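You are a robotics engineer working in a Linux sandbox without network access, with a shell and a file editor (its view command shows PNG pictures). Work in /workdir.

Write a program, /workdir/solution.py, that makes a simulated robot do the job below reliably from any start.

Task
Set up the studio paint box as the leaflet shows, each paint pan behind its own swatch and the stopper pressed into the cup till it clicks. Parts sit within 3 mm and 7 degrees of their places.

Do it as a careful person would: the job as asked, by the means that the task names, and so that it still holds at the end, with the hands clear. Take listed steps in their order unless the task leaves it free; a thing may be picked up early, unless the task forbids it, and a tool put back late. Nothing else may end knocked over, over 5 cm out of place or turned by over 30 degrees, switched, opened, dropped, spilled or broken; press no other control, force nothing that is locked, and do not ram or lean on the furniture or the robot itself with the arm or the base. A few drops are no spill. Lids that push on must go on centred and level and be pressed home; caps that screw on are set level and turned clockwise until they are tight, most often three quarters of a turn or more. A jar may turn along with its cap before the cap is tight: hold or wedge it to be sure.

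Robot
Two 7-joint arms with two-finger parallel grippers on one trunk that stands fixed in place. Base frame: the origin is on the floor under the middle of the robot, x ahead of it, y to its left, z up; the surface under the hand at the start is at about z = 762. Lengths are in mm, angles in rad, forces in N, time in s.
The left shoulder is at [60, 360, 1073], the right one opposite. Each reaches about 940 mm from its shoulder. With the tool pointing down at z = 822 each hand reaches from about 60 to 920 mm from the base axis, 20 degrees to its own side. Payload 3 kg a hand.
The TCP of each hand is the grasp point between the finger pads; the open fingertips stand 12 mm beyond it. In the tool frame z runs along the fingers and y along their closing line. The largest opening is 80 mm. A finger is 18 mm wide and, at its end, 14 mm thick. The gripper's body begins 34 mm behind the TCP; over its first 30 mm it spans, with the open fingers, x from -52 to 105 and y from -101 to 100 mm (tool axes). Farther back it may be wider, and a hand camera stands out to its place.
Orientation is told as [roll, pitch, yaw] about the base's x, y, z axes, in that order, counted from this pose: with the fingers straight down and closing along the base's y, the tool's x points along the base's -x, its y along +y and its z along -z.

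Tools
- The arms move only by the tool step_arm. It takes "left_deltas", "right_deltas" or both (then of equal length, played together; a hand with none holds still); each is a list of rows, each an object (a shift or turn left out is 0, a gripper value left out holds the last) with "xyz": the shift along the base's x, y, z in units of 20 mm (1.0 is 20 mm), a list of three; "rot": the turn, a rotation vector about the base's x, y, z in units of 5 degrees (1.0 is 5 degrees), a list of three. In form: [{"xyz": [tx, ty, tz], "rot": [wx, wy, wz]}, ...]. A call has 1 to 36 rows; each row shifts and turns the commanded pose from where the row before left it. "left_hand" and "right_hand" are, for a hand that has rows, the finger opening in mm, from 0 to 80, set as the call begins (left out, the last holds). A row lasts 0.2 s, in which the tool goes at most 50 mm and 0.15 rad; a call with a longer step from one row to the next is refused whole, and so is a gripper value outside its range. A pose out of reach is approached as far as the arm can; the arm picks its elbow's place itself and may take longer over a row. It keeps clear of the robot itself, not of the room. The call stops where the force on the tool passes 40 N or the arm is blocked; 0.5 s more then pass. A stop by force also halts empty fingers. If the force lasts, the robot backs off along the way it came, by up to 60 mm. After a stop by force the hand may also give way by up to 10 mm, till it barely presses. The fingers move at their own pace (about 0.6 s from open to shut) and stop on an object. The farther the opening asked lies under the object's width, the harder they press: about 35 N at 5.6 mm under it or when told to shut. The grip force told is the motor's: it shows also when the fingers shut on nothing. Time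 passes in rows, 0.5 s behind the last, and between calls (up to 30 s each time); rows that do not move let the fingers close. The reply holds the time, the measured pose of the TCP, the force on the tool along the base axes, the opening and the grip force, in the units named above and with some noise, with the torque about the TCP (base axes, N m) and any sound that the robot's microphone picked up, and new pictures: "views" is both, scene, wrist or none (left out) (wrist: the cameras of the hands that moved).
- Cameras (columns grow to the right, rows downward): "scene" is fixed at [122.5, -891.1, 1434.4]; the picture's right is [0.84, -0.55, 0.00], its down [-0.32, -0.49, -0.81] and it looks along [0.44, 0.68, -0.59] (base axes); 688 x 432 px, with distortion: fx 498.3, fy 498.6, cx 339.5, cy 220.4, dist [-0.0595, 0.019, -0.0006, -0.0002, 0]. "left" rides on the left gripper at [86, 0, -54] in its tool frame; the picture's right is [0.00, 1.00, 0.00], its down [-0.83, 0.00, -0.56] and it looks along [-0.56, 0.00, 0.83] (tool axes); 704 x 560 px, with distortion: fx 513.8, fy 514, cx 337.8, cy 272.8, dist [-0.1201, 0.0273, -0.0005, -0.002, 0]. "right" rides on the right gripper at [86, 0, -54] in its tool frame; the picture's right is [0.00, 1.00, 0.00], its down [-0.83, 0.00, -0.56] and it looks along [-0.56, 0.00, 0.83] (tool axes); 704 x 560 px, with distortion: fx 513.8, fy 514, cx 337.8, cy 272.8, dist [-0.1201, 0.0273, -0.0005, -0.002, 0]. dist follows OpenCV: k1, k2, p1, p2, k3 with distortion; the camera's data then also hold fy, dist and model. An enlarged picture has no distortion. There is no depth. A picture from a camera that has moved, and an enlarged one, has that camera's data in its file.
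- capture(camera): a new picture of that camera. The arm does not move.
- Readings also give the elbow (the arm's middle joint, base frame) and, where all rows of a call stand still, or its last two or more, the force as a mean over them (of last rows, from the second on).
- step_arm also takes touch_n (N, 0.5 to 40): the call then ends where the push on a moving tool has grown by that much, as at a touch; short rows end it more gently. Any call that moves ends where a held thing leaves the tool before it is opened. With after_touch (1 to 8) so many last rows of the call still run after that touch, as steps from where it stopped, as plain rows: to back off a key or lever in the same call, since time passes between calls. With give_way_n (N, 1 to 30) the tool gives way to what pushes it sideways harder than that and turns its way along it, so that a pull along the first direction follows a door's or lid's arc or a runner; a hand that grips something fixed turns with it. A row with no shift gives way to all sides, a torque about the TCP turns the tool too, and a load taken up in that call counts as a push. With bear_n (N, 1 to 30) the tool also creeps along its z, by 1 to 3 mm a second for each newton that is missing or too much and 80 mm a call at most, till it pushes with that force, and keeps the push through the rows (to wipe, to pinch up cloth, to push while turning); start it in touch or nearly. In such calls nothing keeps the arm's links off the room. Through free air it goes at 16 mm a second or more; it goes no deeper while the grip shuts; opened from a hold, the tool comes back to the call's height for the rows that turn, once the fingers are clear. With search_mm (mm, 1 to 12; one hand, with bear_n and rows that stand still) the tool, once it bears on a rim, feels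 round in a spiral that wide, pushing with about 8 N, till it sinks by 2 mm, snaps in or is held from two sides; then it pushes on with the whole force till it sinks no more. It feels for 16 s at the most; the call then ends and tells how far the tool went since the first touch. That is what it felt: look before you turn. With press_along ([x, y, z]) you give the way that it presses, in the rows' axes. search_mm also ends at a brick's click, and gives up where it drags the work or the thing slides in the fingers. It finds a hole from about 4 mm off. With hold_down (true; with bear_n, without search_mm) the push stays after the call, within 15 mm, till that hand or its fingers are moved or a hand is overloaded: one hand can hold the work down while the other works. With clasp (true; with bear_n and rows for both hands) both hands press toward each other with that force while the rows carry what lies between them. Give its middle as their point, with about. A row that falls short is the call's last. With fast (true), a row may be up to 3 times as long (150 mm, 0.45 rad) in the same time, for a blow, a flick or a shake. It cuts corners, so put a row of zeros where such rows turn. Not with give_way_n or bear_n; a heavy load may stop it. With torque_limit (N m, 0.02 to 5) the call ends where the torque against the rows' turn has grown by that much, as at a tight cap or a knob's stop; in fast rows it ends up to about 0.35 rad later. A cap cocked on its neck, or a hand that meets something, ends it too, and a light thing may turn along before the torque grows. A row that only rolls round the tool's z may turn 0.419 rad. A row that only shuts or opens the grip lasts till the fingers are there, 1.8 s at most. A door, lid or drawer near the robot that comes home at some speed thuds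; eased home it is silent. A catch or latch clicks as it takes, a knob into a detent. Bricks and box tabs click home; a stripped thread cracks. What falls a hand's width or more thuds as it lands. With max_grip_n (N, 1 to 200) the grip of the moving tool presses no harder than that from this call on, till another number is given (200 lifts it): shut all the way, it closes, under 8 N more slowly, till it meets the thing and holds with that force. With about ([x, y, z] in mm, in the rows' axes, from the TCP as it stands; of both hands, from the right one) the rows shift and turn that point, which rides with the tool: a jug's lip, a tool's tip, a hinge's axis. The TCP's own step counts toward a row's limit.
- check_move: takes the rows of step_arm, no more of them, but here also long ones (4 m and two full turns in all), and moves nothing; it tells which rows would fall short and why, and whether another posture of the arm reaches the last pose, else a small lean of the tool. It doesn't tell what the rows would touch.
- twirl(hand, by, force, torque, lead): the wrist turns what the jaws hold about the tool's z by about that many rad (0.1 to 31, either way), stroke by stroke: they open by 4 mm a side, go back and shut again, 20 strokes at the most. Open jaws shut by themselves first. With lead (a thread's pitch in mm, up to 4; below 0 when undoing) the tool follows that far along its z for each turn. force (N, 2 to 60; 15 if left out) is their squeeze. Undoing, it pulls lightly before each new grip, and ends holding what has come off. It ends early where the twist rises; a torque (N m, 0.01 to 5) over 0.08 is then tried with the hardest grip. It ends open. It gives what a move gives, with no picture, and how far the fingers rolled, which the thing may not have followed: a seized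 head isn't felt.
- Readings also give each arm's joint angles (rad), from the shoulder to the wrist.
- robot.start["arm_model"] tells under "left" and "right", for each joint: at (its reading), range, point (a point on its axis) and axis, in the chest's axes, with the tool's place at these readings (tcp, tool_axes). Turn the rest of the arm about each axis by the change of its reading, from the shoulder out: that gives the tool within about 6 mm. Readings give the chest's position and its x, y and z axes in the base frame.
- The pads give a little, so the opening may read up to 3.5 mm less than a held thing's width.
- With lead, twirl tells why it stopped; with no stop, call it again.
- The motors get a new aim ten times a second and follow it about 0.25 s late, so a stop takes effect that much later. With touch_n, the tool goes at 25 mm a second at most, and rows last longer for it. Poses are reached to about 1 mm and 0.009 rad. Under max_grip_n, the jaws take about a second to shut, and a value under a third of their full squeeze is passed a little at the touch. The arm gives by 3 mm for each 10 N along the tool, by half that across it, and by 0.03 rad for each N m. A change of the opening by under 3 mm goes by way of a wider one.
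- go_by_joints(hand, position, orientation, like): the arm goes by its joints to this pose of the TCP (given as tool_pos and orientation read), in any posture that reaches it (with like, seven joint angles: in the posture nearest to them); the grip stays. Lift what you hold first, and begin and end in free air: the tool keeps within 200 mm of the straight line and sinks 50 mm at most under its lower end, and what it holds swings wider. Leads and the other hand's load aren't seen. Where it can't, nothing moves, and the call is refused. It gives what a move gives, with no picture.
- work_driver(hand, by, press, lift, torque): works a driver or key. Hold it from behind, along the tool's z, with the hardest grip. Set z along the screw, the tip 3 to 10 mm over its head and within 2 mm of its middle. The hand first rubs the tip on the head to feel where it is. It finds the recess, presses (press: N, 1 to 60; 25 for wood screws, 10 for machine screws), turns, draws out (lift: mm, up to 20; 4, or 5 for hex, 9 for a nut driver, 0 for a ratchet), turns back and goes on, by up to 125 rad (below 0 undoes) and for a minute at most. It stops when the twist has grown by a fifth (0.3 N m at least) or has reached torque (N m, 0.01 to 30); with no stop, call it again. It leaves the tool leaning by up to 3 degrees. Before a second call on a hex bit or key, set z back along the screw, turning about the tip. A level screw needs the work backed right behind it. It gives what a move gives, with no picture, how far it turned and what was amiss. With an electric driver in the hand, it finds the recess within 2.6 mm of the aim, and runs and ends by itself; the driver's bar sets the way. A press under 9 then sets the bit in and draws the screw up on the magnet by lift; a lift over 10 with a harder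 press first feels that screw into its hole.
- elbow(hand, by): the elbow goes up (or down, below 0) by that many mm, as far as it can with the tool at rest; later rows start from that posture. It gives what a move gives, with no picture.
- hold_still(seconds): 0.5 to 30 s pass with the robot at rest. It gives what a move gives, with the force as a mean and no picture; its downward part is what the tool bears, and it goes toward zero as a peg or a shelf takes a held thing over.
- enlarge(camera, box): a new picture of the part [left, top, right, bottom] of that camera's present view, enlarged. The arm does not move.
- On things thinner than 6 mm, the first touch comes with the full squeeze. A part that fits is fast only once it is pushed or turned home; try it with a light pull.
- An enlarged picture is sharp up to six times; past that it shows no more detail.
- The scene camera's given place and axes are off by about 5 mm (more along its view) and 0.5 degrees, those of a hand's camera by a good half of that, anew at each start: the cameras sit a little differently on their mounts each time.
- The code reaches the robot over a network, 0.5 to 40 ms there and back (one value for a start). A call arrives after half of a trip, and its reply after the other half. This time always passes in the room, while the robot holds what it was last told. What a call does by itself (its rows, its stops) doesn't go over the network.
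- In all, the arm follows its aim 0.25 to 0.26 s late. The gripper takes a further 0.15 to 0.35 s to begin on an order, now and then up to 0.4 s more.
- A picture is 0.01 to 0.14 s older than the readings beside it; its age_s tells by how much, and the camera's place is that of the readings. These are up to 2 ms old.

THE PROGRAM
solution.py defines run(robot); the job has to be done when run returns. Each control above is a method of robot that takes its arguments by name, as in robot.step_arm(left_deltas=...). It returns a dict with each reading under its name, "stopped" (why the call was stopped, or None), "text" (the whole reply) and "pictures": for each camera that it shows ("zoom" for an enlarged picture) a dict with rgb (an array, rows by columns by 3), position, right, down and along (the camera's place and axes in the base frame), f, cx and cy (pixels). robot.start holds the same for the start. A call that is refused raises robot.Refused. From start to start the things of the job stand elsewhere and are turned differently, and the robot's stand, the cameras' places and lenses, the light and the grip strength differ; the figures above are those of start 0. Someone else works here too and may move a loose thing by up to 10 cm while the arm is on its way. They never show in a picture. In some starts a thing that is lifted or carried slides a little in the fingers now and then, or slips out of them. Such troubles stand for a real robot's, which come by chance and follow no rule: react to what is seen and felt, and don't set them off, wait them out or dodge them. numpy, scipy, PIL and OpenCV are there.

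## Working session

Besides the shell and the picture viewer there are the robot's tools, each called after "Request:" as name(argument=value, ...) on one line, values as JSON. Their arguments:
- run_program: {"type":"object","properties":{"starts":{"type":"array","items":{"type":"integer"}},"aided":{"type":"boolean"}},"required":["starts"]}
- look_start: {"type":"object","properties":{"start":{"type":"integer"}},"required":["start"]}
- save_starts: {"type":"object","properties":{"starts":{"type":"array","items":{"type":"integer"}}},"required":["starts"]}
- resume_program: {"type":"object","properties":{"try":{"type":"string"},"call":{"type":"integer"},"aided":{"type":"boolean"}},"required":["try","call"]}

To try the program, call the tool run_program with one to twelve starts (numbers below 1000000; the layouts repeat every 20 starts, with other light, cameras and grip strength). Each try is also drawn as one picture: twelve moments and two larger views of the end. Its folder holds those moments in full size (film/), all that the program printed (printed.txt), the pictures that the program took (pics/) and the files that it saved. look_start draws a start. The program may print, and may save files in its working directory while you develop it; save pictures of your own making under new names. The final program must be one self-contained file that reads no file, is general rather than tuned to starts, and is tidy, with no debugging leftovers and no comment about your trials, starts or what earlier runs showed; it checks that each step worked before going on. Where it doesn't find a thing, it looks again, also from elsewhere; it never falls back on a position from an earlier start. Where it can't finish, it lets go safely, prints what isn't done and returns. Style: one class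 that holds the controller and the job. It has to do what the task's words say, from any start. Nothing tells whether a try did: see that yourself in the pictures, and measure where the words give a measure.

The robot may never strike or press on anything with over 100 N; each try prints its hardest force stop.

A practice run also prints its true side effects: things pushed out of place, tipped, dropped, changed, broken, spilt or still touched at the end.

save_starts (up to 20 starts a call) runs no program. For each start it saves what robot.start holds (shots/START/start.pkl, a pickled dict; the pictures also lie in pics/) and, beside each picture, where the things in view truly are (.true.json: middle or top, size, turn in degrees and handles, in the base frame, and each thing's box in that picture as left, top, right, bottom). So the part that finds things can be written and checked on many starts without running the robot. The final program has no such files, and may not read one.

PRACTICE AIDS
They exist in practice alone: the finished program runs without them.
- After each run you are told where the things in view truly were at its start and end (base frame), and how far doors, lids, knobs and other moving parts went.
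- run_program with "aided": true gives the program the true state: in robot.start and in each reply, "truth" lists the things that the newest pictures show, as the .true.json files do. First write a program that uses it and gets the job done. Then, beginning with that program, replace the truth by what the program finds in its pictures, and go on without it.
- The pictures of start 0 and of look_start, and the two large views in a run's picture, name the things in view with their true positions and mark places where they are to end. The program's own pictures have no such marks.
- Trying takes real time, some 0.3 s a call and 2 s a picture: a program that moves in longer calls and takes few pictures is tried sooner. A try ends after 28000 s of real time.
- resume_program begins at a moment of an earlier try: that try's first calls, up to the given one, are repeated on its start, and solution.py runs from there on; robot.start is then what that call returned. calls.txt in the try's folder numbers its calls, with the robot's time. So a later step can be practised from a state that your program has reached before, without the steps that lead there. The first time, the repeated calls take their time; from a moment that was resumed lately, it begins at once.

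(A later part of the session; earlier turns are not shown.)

Request:
run_program(starts=[3,14,6,8,9,10,11,12,15,17], aided=true)

```text
start 3: the program ran to its end; ended at 2396 s after 1006 calls; force stops 0; side effects: none; picture: runs/009_start3/film.png
truly, at the start (base frame, mm): studio paint box middle [635.0, -189.0, 781.0], turned -90.0 degrees; yellow paint pan middle [609.0, -446.0, 778.0], turned -87.0 degrees; orange paint pan middle [609.0, 66.0, 778.0], turned -92.0 degrees; red paint pan middle [675.0, 12.0, 778.0], turned -90.0 degrees; pink paint pan middle [609.0, 174.0, 778.0], turned -95.0 degrees; purple paint pan middle [627.0, -548.0, 778.0], turned -128.0 degrees; blue paint pan middle [675.0, 120.0, 778.0], turned -93.0 degrees; teal paint pan middle [609.0, 12.0, 778.0], turned -85.0 degrees; green paint pan middle [609.0, -500.0, 778.0], turned -91.0 degrees; beige paint pan middle [675.0, 66.0, 778.0], turned -86.0 degrees; brown paint pan middle [609.0, -392.0, 778.0], turned -94.0 degrees; black paint pan middle [609.0, 120.0, 778.0], turned -88.0 degrees; white paint pan middle [675.0, 174.0, 778.0], turned -89.0 degrees; mixing dish middle [843.0, -560.0, 771.0], turned -94.0 degrees; water cup middle [702.0, -483.0, 789.0], turned -90.0 degrees; studio paintbrush middle [735.0, 90.0, 782.0], turned 180.0 degrees
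truly, at the end (base frame, mm): studio paint box middle [635.0, -189.0, 781.0], turned -90.0 degrees; yellow paint pan middle [653.0, -72.0, 786.0], turned -90.0 degrees; orange paint pan middle [652.0, -104.0, 786.0], turned -90.0 degrees; red paint pan middle [652.0, -134.0, 786.0], turned -90.0 degrees; pink paint pan middle [447.0, -138.0, 769.0], turned 90.0 degrees; purple paint pan middle [627.0, -548.0, 778.0], turned -128.0 degrees; blue paint pan middle [675.0, 120.0, 778.0], turned -93.0 degrees; teal paint pan middle [609.0, 12.0, 778.0], turned -85.0 degrees; green paint pan middle [609.0, -500.0, 778.0], turned -91.0 degrees; beige paint pan middle [675.0, 66.0, 778.0], turned -86.0 degrees; black paint pan middle [609.0, 120.0, 778.0], turned -88.0 degrees; white paint pan middle [551.0, -24.0, 768.0], turned 124.0 degrees; mixing dish middle [843.0, -560.0, 771.0], turned -94.0 degrees; water cup middle [702.0, -483.0, 789.0], turned -90.0 degrees; studio paintbrush middle [705.0, -179.0, 799.0], turned 180.0 degrees; cup stopper middle [714.0, -559.0, 782.0], turned -31.0 degrees
GIVEN UP the pink pan cannot be put in its place
GIVEN UP the purple pan cannot be put in its place
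GIVEN UP the blue pan cannot be put in its place
GIVEN UP the teal pan cannot be put in its place
GIVEN UP the green pan cannot be put in its place
GIVEN UP the beige pan cannot be put in its place
GIVEN UP the brown pan cannot be put in its place
GIVEN UP the black pan cannot be put in its place
GIVEN UP the white pan cannot be put in its place
GIVEN UP the dish cannot be put in its place
GIVEN UP the cup cannot be put in its place
GIVEN UP the stopper cannot be put in its place
GIVEN UP the brush cannot be put in its place
GIVEN UP the orange pan cannot be put in its place
The paint box is set up.

start 14: the program ran to its end; ended at 2895 s after 1125 calls; force stops 1, the hardest at 40 N; side effects: none; picture: runs/009_start14/film.png
truly, at the start (base frame, mm): studio paint box middle [712.0, -202.0, 781.0], turned -92.0 degrees; yellow paint pan middle [659.0, -446.0, 778.0], turned -87.0 degrees; orange paint pan middle [659.0, 66.0, 778.0], turned -92.0 degrees; red paint pan middle [725.0, 12.0, 778.0], turned -90.0 degrees; pink paint pan middle [659.0, 174.0, 778.0], turned -95.0 degrees; purple paint pan middle [675.0, -554.0, 778.0], turned -1.0 degrees; blue paint pan middle [725.0, 120.0, 778.0], turned -93.0 degrees; teal paint pan middle [659.0, 12.0, 778.0], turned -85.0 degrees; green paint pan middle [659.0, -500.0, 778.0], turned -91.0 degrees; beige paint pan middle [725.0, 66.0, 778.0], turned -86.0 degrees; brown paint pan middle [659.0, -392.0, 778.0], turned -94.0 degrees; black paint pan middle [659.0, 120.0, 778.0], turned -88.0 degrees; white paint pan middle [725.0, 174.0, 778.0], turned -89.0 degrees; mixing dish middle [840.0, -556.0, 775.0], turned -22.0 degrees; water cup middle [752.0, -483.0, 789.0], turned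 -90.0 degrees; studio paintbrush middle [785.0, 90.0, 782.0], turned 180.0 degrees
truly, at the end (base frame, mm): studio paint box middle [712.0, -202.0, 781.0], turned -92.0 degrees; yellow paint pan middle [735.0, -87.0, 787.0], turned -92.0 degrees; orange paint pan middle [734.0, -117.0, 787.0], turned -92.0 degrees; red paint pan middle [579.0, -95.0, 773.0], turned -33.0 degrees; pink paint pan middle [731.0, -180.0, 787.0], turned -92.0 degrees; purple paint pan middle [729.0, -210.0, 787.0], turned -92.0 degrees; blue paint pan middle [729.0, -241.0, 787.0], turned -92.0 degrees; teal paint pan middle [671.0, -84.0, 787.0], turned -93.0 degrees; beige paint pan middle [573.0, -199.0, 769.0], turned 90.0 degrees; brown paint pan middle [668.0, -177.0, 787.0], turned 88.0 degrees; black paint pan middle [659.0, 120.0, 778.0], turned -88.0 degrees; white paint pan middle [563.0, -153.0, 768.0], turned 140.0 degrees; mixing dish middle [658.0, -297.0, 787.0], turned 87.0 degrees; studio paintbrush middle [767.0, -151.0, 791.0], turned -2.0 degrees; water cup board middle [717.0, -473.0, 766.0], turned -90.0 degrees; sponge middle [760.0, 420.0, 776.0]
GIVEN UP the red pan cannot be put in its place
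GIVEN UP the green pan cannot be put in its place
GIVEN UP the beige pan cannot be put in its place
GIVEN UP the black pan cannot be put in its place
GIVEN UP the white pan cannot be put in its place
GIVEN UP the brush cannot be put in its place
The paint box is set up.

start 6: the program ran to its end; ended at 2176 s after 979 calls; force stops 4, the hardest at 47 N; side effects: none; picture: runs/009_start6/film.png
truly, at the start (base frame, mm): studio paint box middle [567.0, -190.0, 781.0], turned -90.0 degrees; yellow paint pan middle [509.0, -446.0, 778.0], turned -87.0 degrees; orange paint pan middle [509.0, 66.0, 778.0], turned -92.0 degrees; red paint pan middle [575.0, -4.0, 778.0], turned -118.0 degrees; pink paint pan middle [509.0, 174.0, 778.0], turned -95.0 degrees; purple paint pan middle [509.0, -554.0, 778.0], turned -95.0 degrees; blue paint pan middle [575.0, 120.0, 778.0], turned -93.0 degrees; teal paint pan middle [509.0, 12.0, 778.0], turned -85.0 degrees; green paint pan middle [516.0, -496.0, 778.0], turned -41.0 degrees; beige paint pan middle [575.0, 66.0, 778.0], turned -86.0 degrees; brown paint pan middle [509.0, -392.0, 778.0], turned -94.0 degrees; black paint pan middle [509.0, 120.0, 778.0], turned -88.0 degrees; white paint pan middle [575.0, 174.0, 778.0], turned -89.0 degrees; mixing dish middle [594.0, -383.0, 779.0], turned 54.0 degrees; water cup middle [622.0, -477.0, 789.0], turned -12.0 degrees; studio paintbrush middle [635.0, 90.0, 782.0], turned 180.0 degrees
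truly, at the end (base frame, mm): studio paint box middle [567.0, -190.0, 781.0], turned -90.0 degrees; yellow paint pan middle [585.0, -74.0, 787.0], turned -90.0 degrees; orange paint pan middle [585.0, -105.0, 787.0], turned 90.0 degrees; red paint pan middle [585.0, -136.0, 787.0], turned -90.0 degrees; purple paint pan middle [584.0, -198.0, 787.0], turned -90.0 degrees; blue paint pan middle [584.0, -229.0, 787.0], turned -90.0 degrees; teal paint pan middle [522.0, -73.0, 787.0], turned -90.0 degrees; green paint pan middle [365.0, -126.0, 768.0], turned -20.0 degrees; beige paint pan middle [521.0, -135.0, 787.0], turned -90.0 degrees; brown paint pan middle [509.0, -392.0, 778.0], turned -94.0 degrees; black paint pan middle [520.0, -198.0, 787.0], turned -90.0 degrees; white paint pan middle [520.0, -228.0, 787.0], turned -90.0 degrees; mixing dish middle [516.0, -288.0, 787.0], turned 89.0 degrees; water cup middle [585.0, -288.0, 797.0], turned 5.0 degrees; studio paintbrush middle [625.0, -132.0, 795.0], turned 11.0 degrees; cup stopper middle [585.0, -288.0, 822.0], turned -71.0 degrees
GIVEN UP the green pan cannot be put in its place
GIVEN UP the brown pan cannot be put in its place
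GIVEN UP the brush cannot be put in its place
The paint box is set up.

start 8: the program ran to its end; ended at 1292 s after 476 calls; force stops 0; side effects: none; picture: runs/009_start8/film.png
truly, at the start (base frame, mm): studio paint box middle [663.0, -235.0, 781.0], turned -92.0 degrees; yellow paint pan middle [611.0, -481.0, 778.0], turned -86.0 degrees; orange paint pan middle [609.0, 16.0, 778.0], turned -92.0 degrees; red paint pan middle [675.0, -38.0, 778.0], turned -90.0 degrees; pink paint pan middle [609.0, 124.0, 778.0], turned -95.0 degrees; purple paint pan middle [612.0, -589.0, 778.0], turned -94.0 degrees; blue paint pan middle [691.0, 71.0, 778.0], turned -45.0 degrees; teal paint pan middle [609.0, -38.0, 778.0], turned -85.0 degrees; green paint pan middle [602.0, -541.0, 778.0], turned -63.0 degrees; beige paint pan middle [675.0, 16.0, 778.0], turned -86.0 degrees; brown paint pan middle [611.0, -427.0, 778.0], turned -93.0 degrees; black paint pan middle [609.0, 70.0, 778.0], turned -88.0 degrees; white paint pan middle [675.0, 124.0, 778.0], turned -89.0 degrees; mixing dish middle [704.0, -439.0, 779.0], turned -89.0 degrees; water cup middle [704.0, -517.0, 789.0], turned -89.0 degrees; studio paintbrush middle [735.0, 40.0, 782.0], turned 180.0 degrees
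truly, at the end (base frame, mm): studio paint box middle [663.0, -235.0, 781.0], turned -91.0 degrees; yellow paint pan middle [684.0, -120.0, 787.0], turned -91.0 degrees; orange paint pan middle [682.0, -150.0, 787.0], turned -91.0 degrees; red paint pan middle [682.0, -181.0, 787.0], turned -92.0 degrees; pink paint pan middle [681.0, -212.0, 787.0], turned -91.0 degrees; purple paint pan middle [681.0, -243.0, 787.0], turned -92.0 degrees; blue paint pan middle [680.0, -274.0, 787.0], turned -92.0 degrees; teal paint pan middle [620.0, -118.0, 787.0], turned -92.0 degrees; green paint pan middle [605.0, -339.0, 795.0], turned -2.0 degrees; beige paint pan middle [619.0, -144.0, 791.0], turned 52.0 degrees; brown paint pan middle [611.0, -427.0, 778.0], turned -93.0 degrees; black paint pan middle [609.0, 70.0, 778.0], turned -88.0 degrees; white paint pan middle [675.0, 124.0, 778.0], turned -89.0 degrees; mixing dish middle [704.0, -439.0, 779.0], turned -89.0 degrees; water cup middle [704.0, -517.0, 789.0], turned -89.0 degrees; studio paintbrush middle [735.0, 40.0, 782.0], turned 180.0 degrees
GIVEN UP the green pan cannot be put in its place
Traceback (most recent call last):
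  File "solution.py", line 1394, in run
    try: job.run()
         ~~~~~~~^^
  File "solution.py", line 564, in run
    self.bring_home(part)
    ~~~~~~~~~~~~~~~^^^^^^
  File "solution.py", line 1428, in bring_home
    try: super().bring_home(part)
         ~~~~~~~~~~~~~~~~~~^^^^^^
  File "solution.py", line 1391, in bring_home
    super().bring_home(part)
    ~~~~~~~~~~~~~~~~~~^^^^^^
  File "solution.py", line 1253, in bring_home
    if not (self.transfer(part) or self.clear_round(part)):
            ~~~~~~~~~~~~~^^^^^^
  File "solution.py", line 1426, in transfer
    s.aims = 0; return super().transfer(*a, **k)
                       ~~~~~~~~~~~~~~~~^^^^^^^^^
  File "solution.py", line 1215, in transfer
    plan = self.grasp(part, aside)
  File "solution.py", line 1110, in grasp
    if not self.measure(part, part.pose):
           ~~~~~~~~~~~~^^^^^^^^^^^^^^^^^
  File "solution.py", line 934, in measure
    return self.measure_tumbled(part, guess)
           ~~~~~~~~~~~~~~~~~~~~^^^^^^^^^^^^^
  File "solution.py", line 926, in measure_tumbled
    fit = self.fit_tumbled(part, view, apply(guess, part.shape.tumbled.middle), 10, [guess])
  File "solution.py", line 1355, in fit_tumbled
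    k = len(view.log); f = super().fit_tumbled(part, view, centre, span, *a)
                           ~~~~~~~~~~~~~~~~~~~^^^^^^^^^^^^^^^^^^^^^^^^^^^^^^
  File "solution.py", line 918, in fit_tumbled
    for guess in [*guesses, *tumbled_sightings(shape, view, grid, usable, bonus, 30)]]
                             ~~~~~~~~~~~~~~~~~^^^^^^^^^^^^^^^^^^^^^^^^^^^^^^^^^^^^^^
  File "solution.py", line 278, in tumbled_sightings
    for T, score in zip(poses, responses(view, grid, outlines, usable)):
                    ~~~^^^^^^^^^^^^^^^^^^^^^^^^^^^^^^^^^^^^^^^^^^^^^^^^
  File "solution.py", line 242, in responses
    kernel = np.zeros((2 * half + 1,) * 2, complex)
numpy._core._exceptions._ArrayMemoryError: Unable to allocate 28.0 TiB for an array with shape (1387581, 1387581) and data type complex128

start 9: the program did not end by itself; ended at 1270 s after 591 calls; force stops 0; side effects: none; picture: runs/009_start9/film.png
truly, at the start (base frame, mm): studio paint box middle [606.0, -196.0, 781.0], turned -93.0 degrees; yellow paint pan middle [559.0, -446.0, 778.0], turned -87.0 degrees; orange paint pan middle [559.0, 66.0, 778.0], turned -92.0 degrees; red paint pan middle [643.0, -5.0, 778.0], turned -176.0 degrees; pink paint pan middle [559.0, 174.0, 778.0], turned -95.0 degrees; purple paint pan middle [559.0, -554.0, 778.0], turned -95.0 degrees; blue paint pan middle [641.0, 125.0, 778.0], turned 128.0 degrees; teal paint pan middle [559.0, 12.0, 778.0], turned -85.0 degrees; green paint pan middle [559.0, -500.0, 778.0], turned -91.0 degrees; beige paint pan middle [625.0, 66.0, 778.0], turned -86.0 degrees; brown paint pan middle [559.0, -392.0, 778.0], turned -94.0 degrees; black paint pan middle [559.0, 120.0, 778.0], turned -88.0 degrees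; white paint pan middle [625.0, 174.0, 778.0], turned -89.0 degrees; mixing dish middle [655.0, -380.0, 779.0], turned -7.0 degrees; water cup middle [652.0, -483.0, 789.0], turned -90.0 degrees; studio paintbrush middle [685.0, 90.0, 782.0], turned 180.0 degrees
truly, at the end (base frame, mm): studio paint box middle [606.0, -196.0, 781.0], turned -93.0 degrees; yellow paint pan middle [629.0, -81.0, 787.0], turned -93.0 degrees; orange paint pan middle [628.0, -112.0, 787.0], turned -92.0 degrees; red paint pan middle [626.0, -144.0, 787.0], turned -93.0 degrees; pink paint pan middle [625.0, -174.0, 787.0], turned -93.0 degrees; purple paint pan middle [471.0, -236.0, 773.0], turned -154.0 degrees; blue paint pan middle [641.0, 125.0, 778.0], turned 128.0 degrees; teal paint pan middle [566.0, -14.0, 778.0], turned 117.0 degrees; green paint pan middle [564.0, -109.0, 787.0], turned -92.0 degrees; beige paint pan middle [625.0, 66.0, 778.0], turned -86.0 degrees; brown paint pan middle [559.0, -231.0, 791.0], turned -160.0 degrees; black paint pan middle [559.0, 120.0, 778.0], turned -88.0 degrees; white paint pan middle [625.0, 174.0, 778.0], turned -89.0 degrees; studio paintbrush middle [685.0, 90.0, 782.0], turned 180.0 degrees; cup stopper middle [652.0, -551.0, 782.0], turned -90.0 degrees; water cup board middle [617.0, -473.0, 766.0], turned -90.0 degrees
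GIVEN UP the purple pan cannot be put in its place
GIVEN UP the blue pan cannot be put in its place
GIVEN UP the teal pan cannot be put in its place
GIVEN UP the beige pan cannot be put in its place

start 10: the program ran to its end; ended at 2216 s after 952 calls; force stops 0; side effects: none; picture: runs/009_start10/film.png
truly, at the start (base frame, mm): studio paint box middle [708.0, -236.0, 781.0], turned -94.0 degrees; yellow paint pan middle [659.0, -496.0, 778.0], turned -87.0 degrees; orange paint pan middle [659.0, 16.0, 778.0], turned -92.0 degrees; red paint pan middle [741.0, -41.0, 778.0], turned -79.0 degrees; pink paint pan middle [659.0, 124.0, 778.0], turned -95.0 degrees; purple paint pan middle [659.0, -604.0, 778.0], turned -95.0 degrees; blue paint pan middle [725.0, 70.0, 778.0], turned -93.0 degrees; teal paint pan middle [670.0, -52.0, 778.0], turned 25.0 degrees; green paint pan middle [659.0, -550.0, 778.0], turned -91.0 degrees; beige paint pan middle [725.0, 16.0, 778.0], turned -86.0 degrees; brown paint pan middle [659.0, -442.0, 778.0], turned -94.0 degrees; black paint pan middle [659.0, 70.0, 778.0], turned -88.0 degrees; white paint pan middle [725.0, 124.0, 778.0], turned -89.0 degrees; mixing dish middle [740.0, -439.0, 779.0], turned -43.0 degrees; water cup middle [752.0, -533.0, 789.0], turned -90.0 degrees; studio paintbrush middle [785.0, 40.0, 782.0], turned 180.0 degrees
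truly, at the end (base frame, mm): studio paint box middle [708.0, -236.0, 781.0], turned -94.0 degrees; yellow paint pan middle [734.0, -121.0, 787.0], turned -94.0 degrees; orange paint pan middle [732.0, -152.0, 787.0], turned -94.0 degrees; red paint pan middle [730.0, -183.0, 787.0], turned -94.0 degrees; pink paint pan middle [720.0, -335.0, 787.0], turned -49.0 degrees; purple paint pan middle [726.0, -245.0, 787.0], turned -94.0 degrees; blue paint pan middle [723.0, -276.0, 787.0], turned -94.0 degrees; teal paint pan middle [670.0, -117.0, 786.0], turned -94.0 degrees; green paint pan middle [668.0, -148.0, 787.0], turned -94.0 degrees; beige paint pan middle [697.0, -116.0, 800.0], turned -94.0 degrees; brown paint pan middle [663.0, -209.0, 787.0], turned -94.0 degrees; black paint pan middle [662.0, -240.0, 787.0], turned -94.0 degrees; white paint pan middle [659.0, -272.0, 787.0], turned -94.0 degrees; mixing dish middle [651.0, -331.0, 787.0], turned 86.0 degrees; water cup middle [555.0, -357.0, 779.0], turned -105.0 degrees; studio paintbrush middle [784.0, -146.0, 798.0], turned -12.0 degrees
GIVEN UP the pink pan cannot be put in its place
GIVEN UP the beige pan cannot be put in its place
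GIVEN UP the cup cannot be put in its place
GIVEN UP the stopper cannot be put in its place
GIVEN UP the brush cannot be put in its place
The paint box is set up.

start 11: the program ran to its end; ended at 1791 s after 747 calls; force stops 0; side effects: none; picture: runs/009_start11/film.png
truly, at the start (base frame, mm): studio paint box middle [628.0, -241.0, 781.0], turned -84.0 degrees; yellow paint pan middle [609.0, -496.0, 778.0], turned -87.0 degrees; orange paint pan middle [609.0, 16.0, 778.0], turned -92.0 degrees; red paint pan middle [675.0, -38.0, 778.0], turned -90.0 degrees; pink paint pan middle [609.0, 124.0, 778.0], turned -95.0 degrees; purple paint pan middle [609.0, -604.0, 778.0], turned -95.0 degrees; blue paint pan middle [675.0, 70.0, 778.0], turned -93.0 degrees; teal paint pan middle [609.0, -38.0, 778.0], turned -85.0 degrees; green paint pan middle [609.0, -550.0, 778.0], turned -91.0 degrees; beige paint pan middle [675.0, 16.0, 778.0], turned -86.0 degrees; brown paint pan middle [617.0, -427.0, 778.0], turned 93.0 degrees; black paint pan middle [609.0, 70.0, 778.0], turned -88.0 degrees; white paint pan middle [675.0, 124.0, 778.0], turned -89.0 degrees; mixing dish middle [702.0, -455.0, 779.0], turned -90.0 degrees; water cup middle [711.0, -536.0, 789.0], turned 139.0 degrees; studio paintbrush middle [735.0, 40.0, 782.0], turned 180.0 degrees
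truly, at the end (base frame, mm): studio paint box middle [628.0, -241.0, 781.0], turned -84.0 degrees; yellow paint pan middle [548.0, -255.0, 792.0], turned -117.0 degrees; orange paint pan middle [638.0, -155.0, 786.0], turned -84.0 degrees; red paint pan middle [641.0, -186.0, 786.0], turned -84.0 degrees; pink paint pan middle [644.0, -217.0, 786.0], turned -84.0 degrees; purple paint pan middle [647.0, -247.0, 786.0], turned -84.0 degrees; blue paint pan middle [650.0, -278.0, 786.0], turned -84.0 degrees; teal paint pan middle [571.0, -130.0, 785.0], turned -84.0 degrees; green paint pan middle [574.0, -161.0, 785.0], turned -85.0 degrees; beige paint pan middle [675.0, 16.0, 778.0], turned -86.0 degrees; brown paint pan middle [580.0, -223.0, 785.0], turned 96.0 degrees; black paint pan middle [609.0, 70.0, 778.0], turned -88.0 degrees; white paint pan middle [586.0, -284.0, 785.0], turned -85.0 degrees; mixing dish middle [588.0, -343.0, 785.0], turned -85.0 degrees; water cup middle [656.0, -337.0, 797.0], turned 91.0 degrees; studio paintbrush middle [693.0, -195.0, 799.0], turned -174.0 degrees
GIVEN UP the yellow pan cannot be put in its place
GIVEN UP the beige pan cannot be put in its place
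GIVEN UP the black pan cannot be put in its place
The paint box is set up.

start 12: the program ran to its end; ended at 1451 s after 938 calls; force stops 0; side effects: none; picture: runs/009_start12/film.png
truly, at the start (base frame, mm): studio paint box middle [589.0, -251.0, 781.0], turned -88.0 degrees; yellow paint pan middle [579.0, -498.0, 778.0], turned 93.0 degrees; orange paint pan middle [559.0, 16.0, 778.0], turned -92.0 degrees; red paint pan middle [625.0, -38.0, 778.0], turned -90.0 degrees; pink paint pan middle [559.0, 124.0, 778.0], turned -95.0 degrees; purple paint pan middle [559.0, -604.0, 778.0], turned -95.0 degrees; blue paint pan middle [625.0, 70.0, 778.0], turned -93.0 degrees; teal paint pan middle [559.0, -38.0, 778.0], turned -85.0 degrees; green paint pan middle [559.0, -550.0, 778.0], turned -91.0 degrees; beige paint pan middle [625.0, 16.0, 778.0], turned -86.0 degrees; brown paint pan middle [559.0, -442.0, 778.0], turned -94.0 degrees; black paint pan middle [559.0, 70.0, 778.0], turned -88.0 degrees; white paint pan middle [625.0, 124.0, 778.0], turned -89.0 degrees; mixing dish middle [668.0, -454.0, 779.0], turned 81.0 degrees; water cup middle [652.0, -533.0, 789.0], turned -90.0 degrees; studio paintbrush middle [685.0, 40.0, 782.0], turned 180.0 degrees
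truly, at the end (base frame, mm): studio paint box middle [589.0, -251.0, 781.0], turned -89.0 degrees; yellow paint pan middle [604.0, -135.0, 786.0], turned 91.0 degrees; orange paint pan middle [605.0, -165.0, 786.0], turned -89.0 degrees; red paint pan middle [605.0, -196.0, 786.0], turned -89.0 degrees; pink paint pan middle [559.0, 124.0, 778.0], turned -95.0 degrees; purple paint pan middle [607.0, -258.0, 786.0], turned -89.0 degrees; blue paint pan middle [625.0, 70.0, 778.0], turned -93.0 degrees; teal paint pan middle [540.0, -137.0, 785.0], turned -89.0 degrees; green paint pan middle [541.0, -167.0, 785.0], turned -89.0 degrees; beige paint pan middle [542.0, -198.0, 785.0], turned -89.0 degrees; brown paint pan middle [543.0, -230.0, 785.0], turned -89.0 degrees; black paint pan middle [543.0, -260.0, 785.0], turned -89.0 degrees; white paint pan middle [625.0, 124.0, 778.0], turned -89.0 degrees; mixing dish middle [541.0, -351.0, 785.0], turned 91.0 degrees; water cup middle [609.0, -349.0, 796.0], turned -58.0 degrees; studio paintbrush middle [685.0, 40.0, 782.0], turned 180.0 degrees
GIVEN UP the pink pan cannot be put in its place
GIVEN UP the blue pan cannot be put in its place
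GIVEN UP the white pan cannot be put in its place
GIVEN UP the brush cannot be put in its place
The paint box is set up.

start 15: the program ran to its end; ended at 3427 s after 1076 calls; force stops 1, the hardest at 40 N; side effects: none; picture: runs/009_start15/film.png
truly, at the start (base frame, mm): studio paint box middle [561.0, -183.0, 781.0], turned -92.0 degrees; yellow paint pan middle [509.0, -446.0, 778.0], turned -87.0 degrees; orange paint pan middle [509.0, 66.0, 778.0], turned -92.0 degrees; red paint pan middle [575.0, 12.0, 778.0], turned -90.0 degrees; pink paint pan middle [509.0, 174.0, 778.0], turned -95.0 degrees; purple paint pan middle [509.0, -554.0, 778.0], turned -95.0 degrees; blue paint pan middle [575.0, 120.0, 778.0], turned -93.0 degrees; teal paint pan middle [509.0, 12.0, 778.0], turned -85.0 degrees; green paint pan middle [509.0, -500.0, 778.0], turned -91.0 degrees; beige paint pan middle [575.0, 66.0, 778.0], turned -86.0 degrees; brown paint pan middle [509.0, -392.0, 778.0], turned -94.0 degrees; black paint pan middle [509.0, 120.0, 778.0], turned -88.0 degrees; white paint pan middle [584.0, 190.0, 778.0], turned 42.0 degrees; mixing dish middle [588.0, -402.0, 779.0], turned -1.0 degrees; water cup middle [602.0, -483.0, 789.0], turned -90.0 degrees; studio paintbrush middle [635.0, 90.0, 782.0], turned 180.0 degrees
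truly, at the end (base frame, mm): studio paint box middle [561.0, -183.0, 781.0], turned -92.0 degrees; yellow paint pan middle [583.0, -68.0, 787.0], turned -92.0 degrees; orange paint pan middle [582.0, -99.0, 787.0], turned -92.0 degrees; red paint pan middle [581.0, -129.0, 787.0], turned -92.0 degrees; pink paint pan middle [580.0, -160.0, 787.0], turned -92.0 degrees; blue paint pan middle [578.0, -222.0, 787.0], turned -92.0 degrees; teal paint pan middle [520.0, -66.0, 787.0], turned -92.0 degrees; beige paint pan middle [517.0, -127.0, 787.0], turned -93.0 degrees; black paint pan middle [510.0, -29.0, 780.0], turned -90.0 degrees; white paint pan middle [584.0, 190.0, 778.0], turned 42.0 degrees; mixing dish middle [507.0, -279.0, 787.0], turned 88.0 degrees; water cup middle [522.0, -343.0, 783.0], turned -90.0 degrees; studio paintbrush middle [632.0, -145.0, 798.0], turned 178.0 degrees; cup stopper middle [575.0, -282.0, 790.0], turned 14.0 degrees; water cup board middle [567.0, -473.0, 766.0], turned -90.0 degrees; sponge middle [610.0, 420.0, 776.0]
GIVEN UP the black pan cannot be put in its place
GIVEN UP the white pan cannot be put in its place
GIVEN UP the cup cannot be put in its place
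GIVEN UP the stopper cannot be put in its place
The paint box is set up.

start 17: the program ran to its end; ended at 2634 s after 852 calls; force stops 0; side effects: none; picture: runs/009_start17/film.png
truly, at the start (base frame, mm): studio paint box middle [627.0, -197.0, 781.0], turned -91.0 degrees; yellow paint pan middle [609.0, -446.0, 778.0], turned -87.0 degrees; orange paint pan middle [609.0, 84.0, 778.0], turned -92.0 degrees; red paint pan middle [674.0, 30.0, 778.0], turned -90.0 degrees; pink paint pan middle [609.0, 192.0, 778.0], turned -95.0 degrees; purple paint pan middle [626.0, -564.0, 778.0], turned -130.0 degrees; blue paint pan middle [675.0, 138.0, 778.0], turned -93.0 degrees; teal paint pan middle [608.0, 30.0, 778.0], turned -85.0 degrees; green paint pan middle [609.0, -500.0, 778.0], turned -91.0 degrees; beige paint pan middle [675.0, 84.0, 778.0], turned -86.0 degrees; brown paint pan middle [609.0, -392.0, 778.0], turned -94.0 degrees; black paint pan middle [609.0, 138.0, 778.0], turned -88.0 degrees; white paint pan middle [675.0, 192.0, 778.0], turned -89.0 degrees; mixing dish middle [719.0, -431.0, 779.0], turned -3.0 degrees; water cup middle [720.0, -495.0, 789.0], turned 1.0 degrees; studio paintbrush middle [735.0, 108.0, 782.0], turned 180.0 degrees
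truly, at the end (base frame, mm): studio paint box middle [627.0, -197.0, 781.0], turned -91.0 degrees; yellow paint pan middle [647.0, -82.0, 786.0], turned 89.0 degrees; orange paint pan middle [646.0, -113.0, 786.0], turned -90.0 degrees; red paint pan middle [645.0, -143.0, 786.0], turned -91.0 degrees; pink paint pan middle [645.0, -174.0, 786.0], turned -91.0 degrees; purple paint pan middle [646.0, -331.0, 794.0], turned 108.0 degrees; blue paint pan middle [657.0, 6.0, 778.0], turned 143.0 degrees; teal paint pan middle [583.0, -80.0, 785.0], turned -90.0 degrees; green paint pan middle [582.0, -111.0, 785.0], turned -91.0 degrees; beige paint pan middle [581.0, -143.0, 785.0], turned -91.0 degrees; brown paint pan middle [582.0, -174.0, 785.0], turned -90.0 degrees; black paint pan middle [581.0, -205.0, 785.0], turned -91.0 degrees; white paint pan middle [581.0, -236.0, 785.0], turned 89.0 degrees; mixing dish middle [575.0, -295.0, 785.0], turned 89.0 degrees; water cup middle [616.0, -375.0, 791.0], turned -34.0 degrees; studio paintbrush middle [698.0, -158.0, 799.0], turned 179.0 degrees
GIVEN UP the purple pan cannot be put in its place
GIVEN UP the blue pan cannot be put in its place
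GIVEN UP the cup cannot be put in its place
GIVEN UP the stopper cannot be put in its place
The paint box is set up.
```

```bash
cd /workdir; ls; ls runs | tail -30; wc -l src/*.py dev/drop.py dev/dbg.py
```

```text
dev
pics
runs
shots
solution.py
src
start0
002_start0
003_start0
005_start0
006_start0
007_start0
007_start1
008_start13
008_start14
008_start16
008_start2
008_start3
008_start4
008_start5
008_start7
009_start10
009_start11
009_start12
009_start14
009_start15
009_start17
009_start3
009_start6
009_start8
009_start9
  162 src/geo.py
  768 src/job.py
  153 src/shapes.py
  211 src/vis.py
   35 dev/drop.py
  102 dev/dbg.py
 1431 total
```

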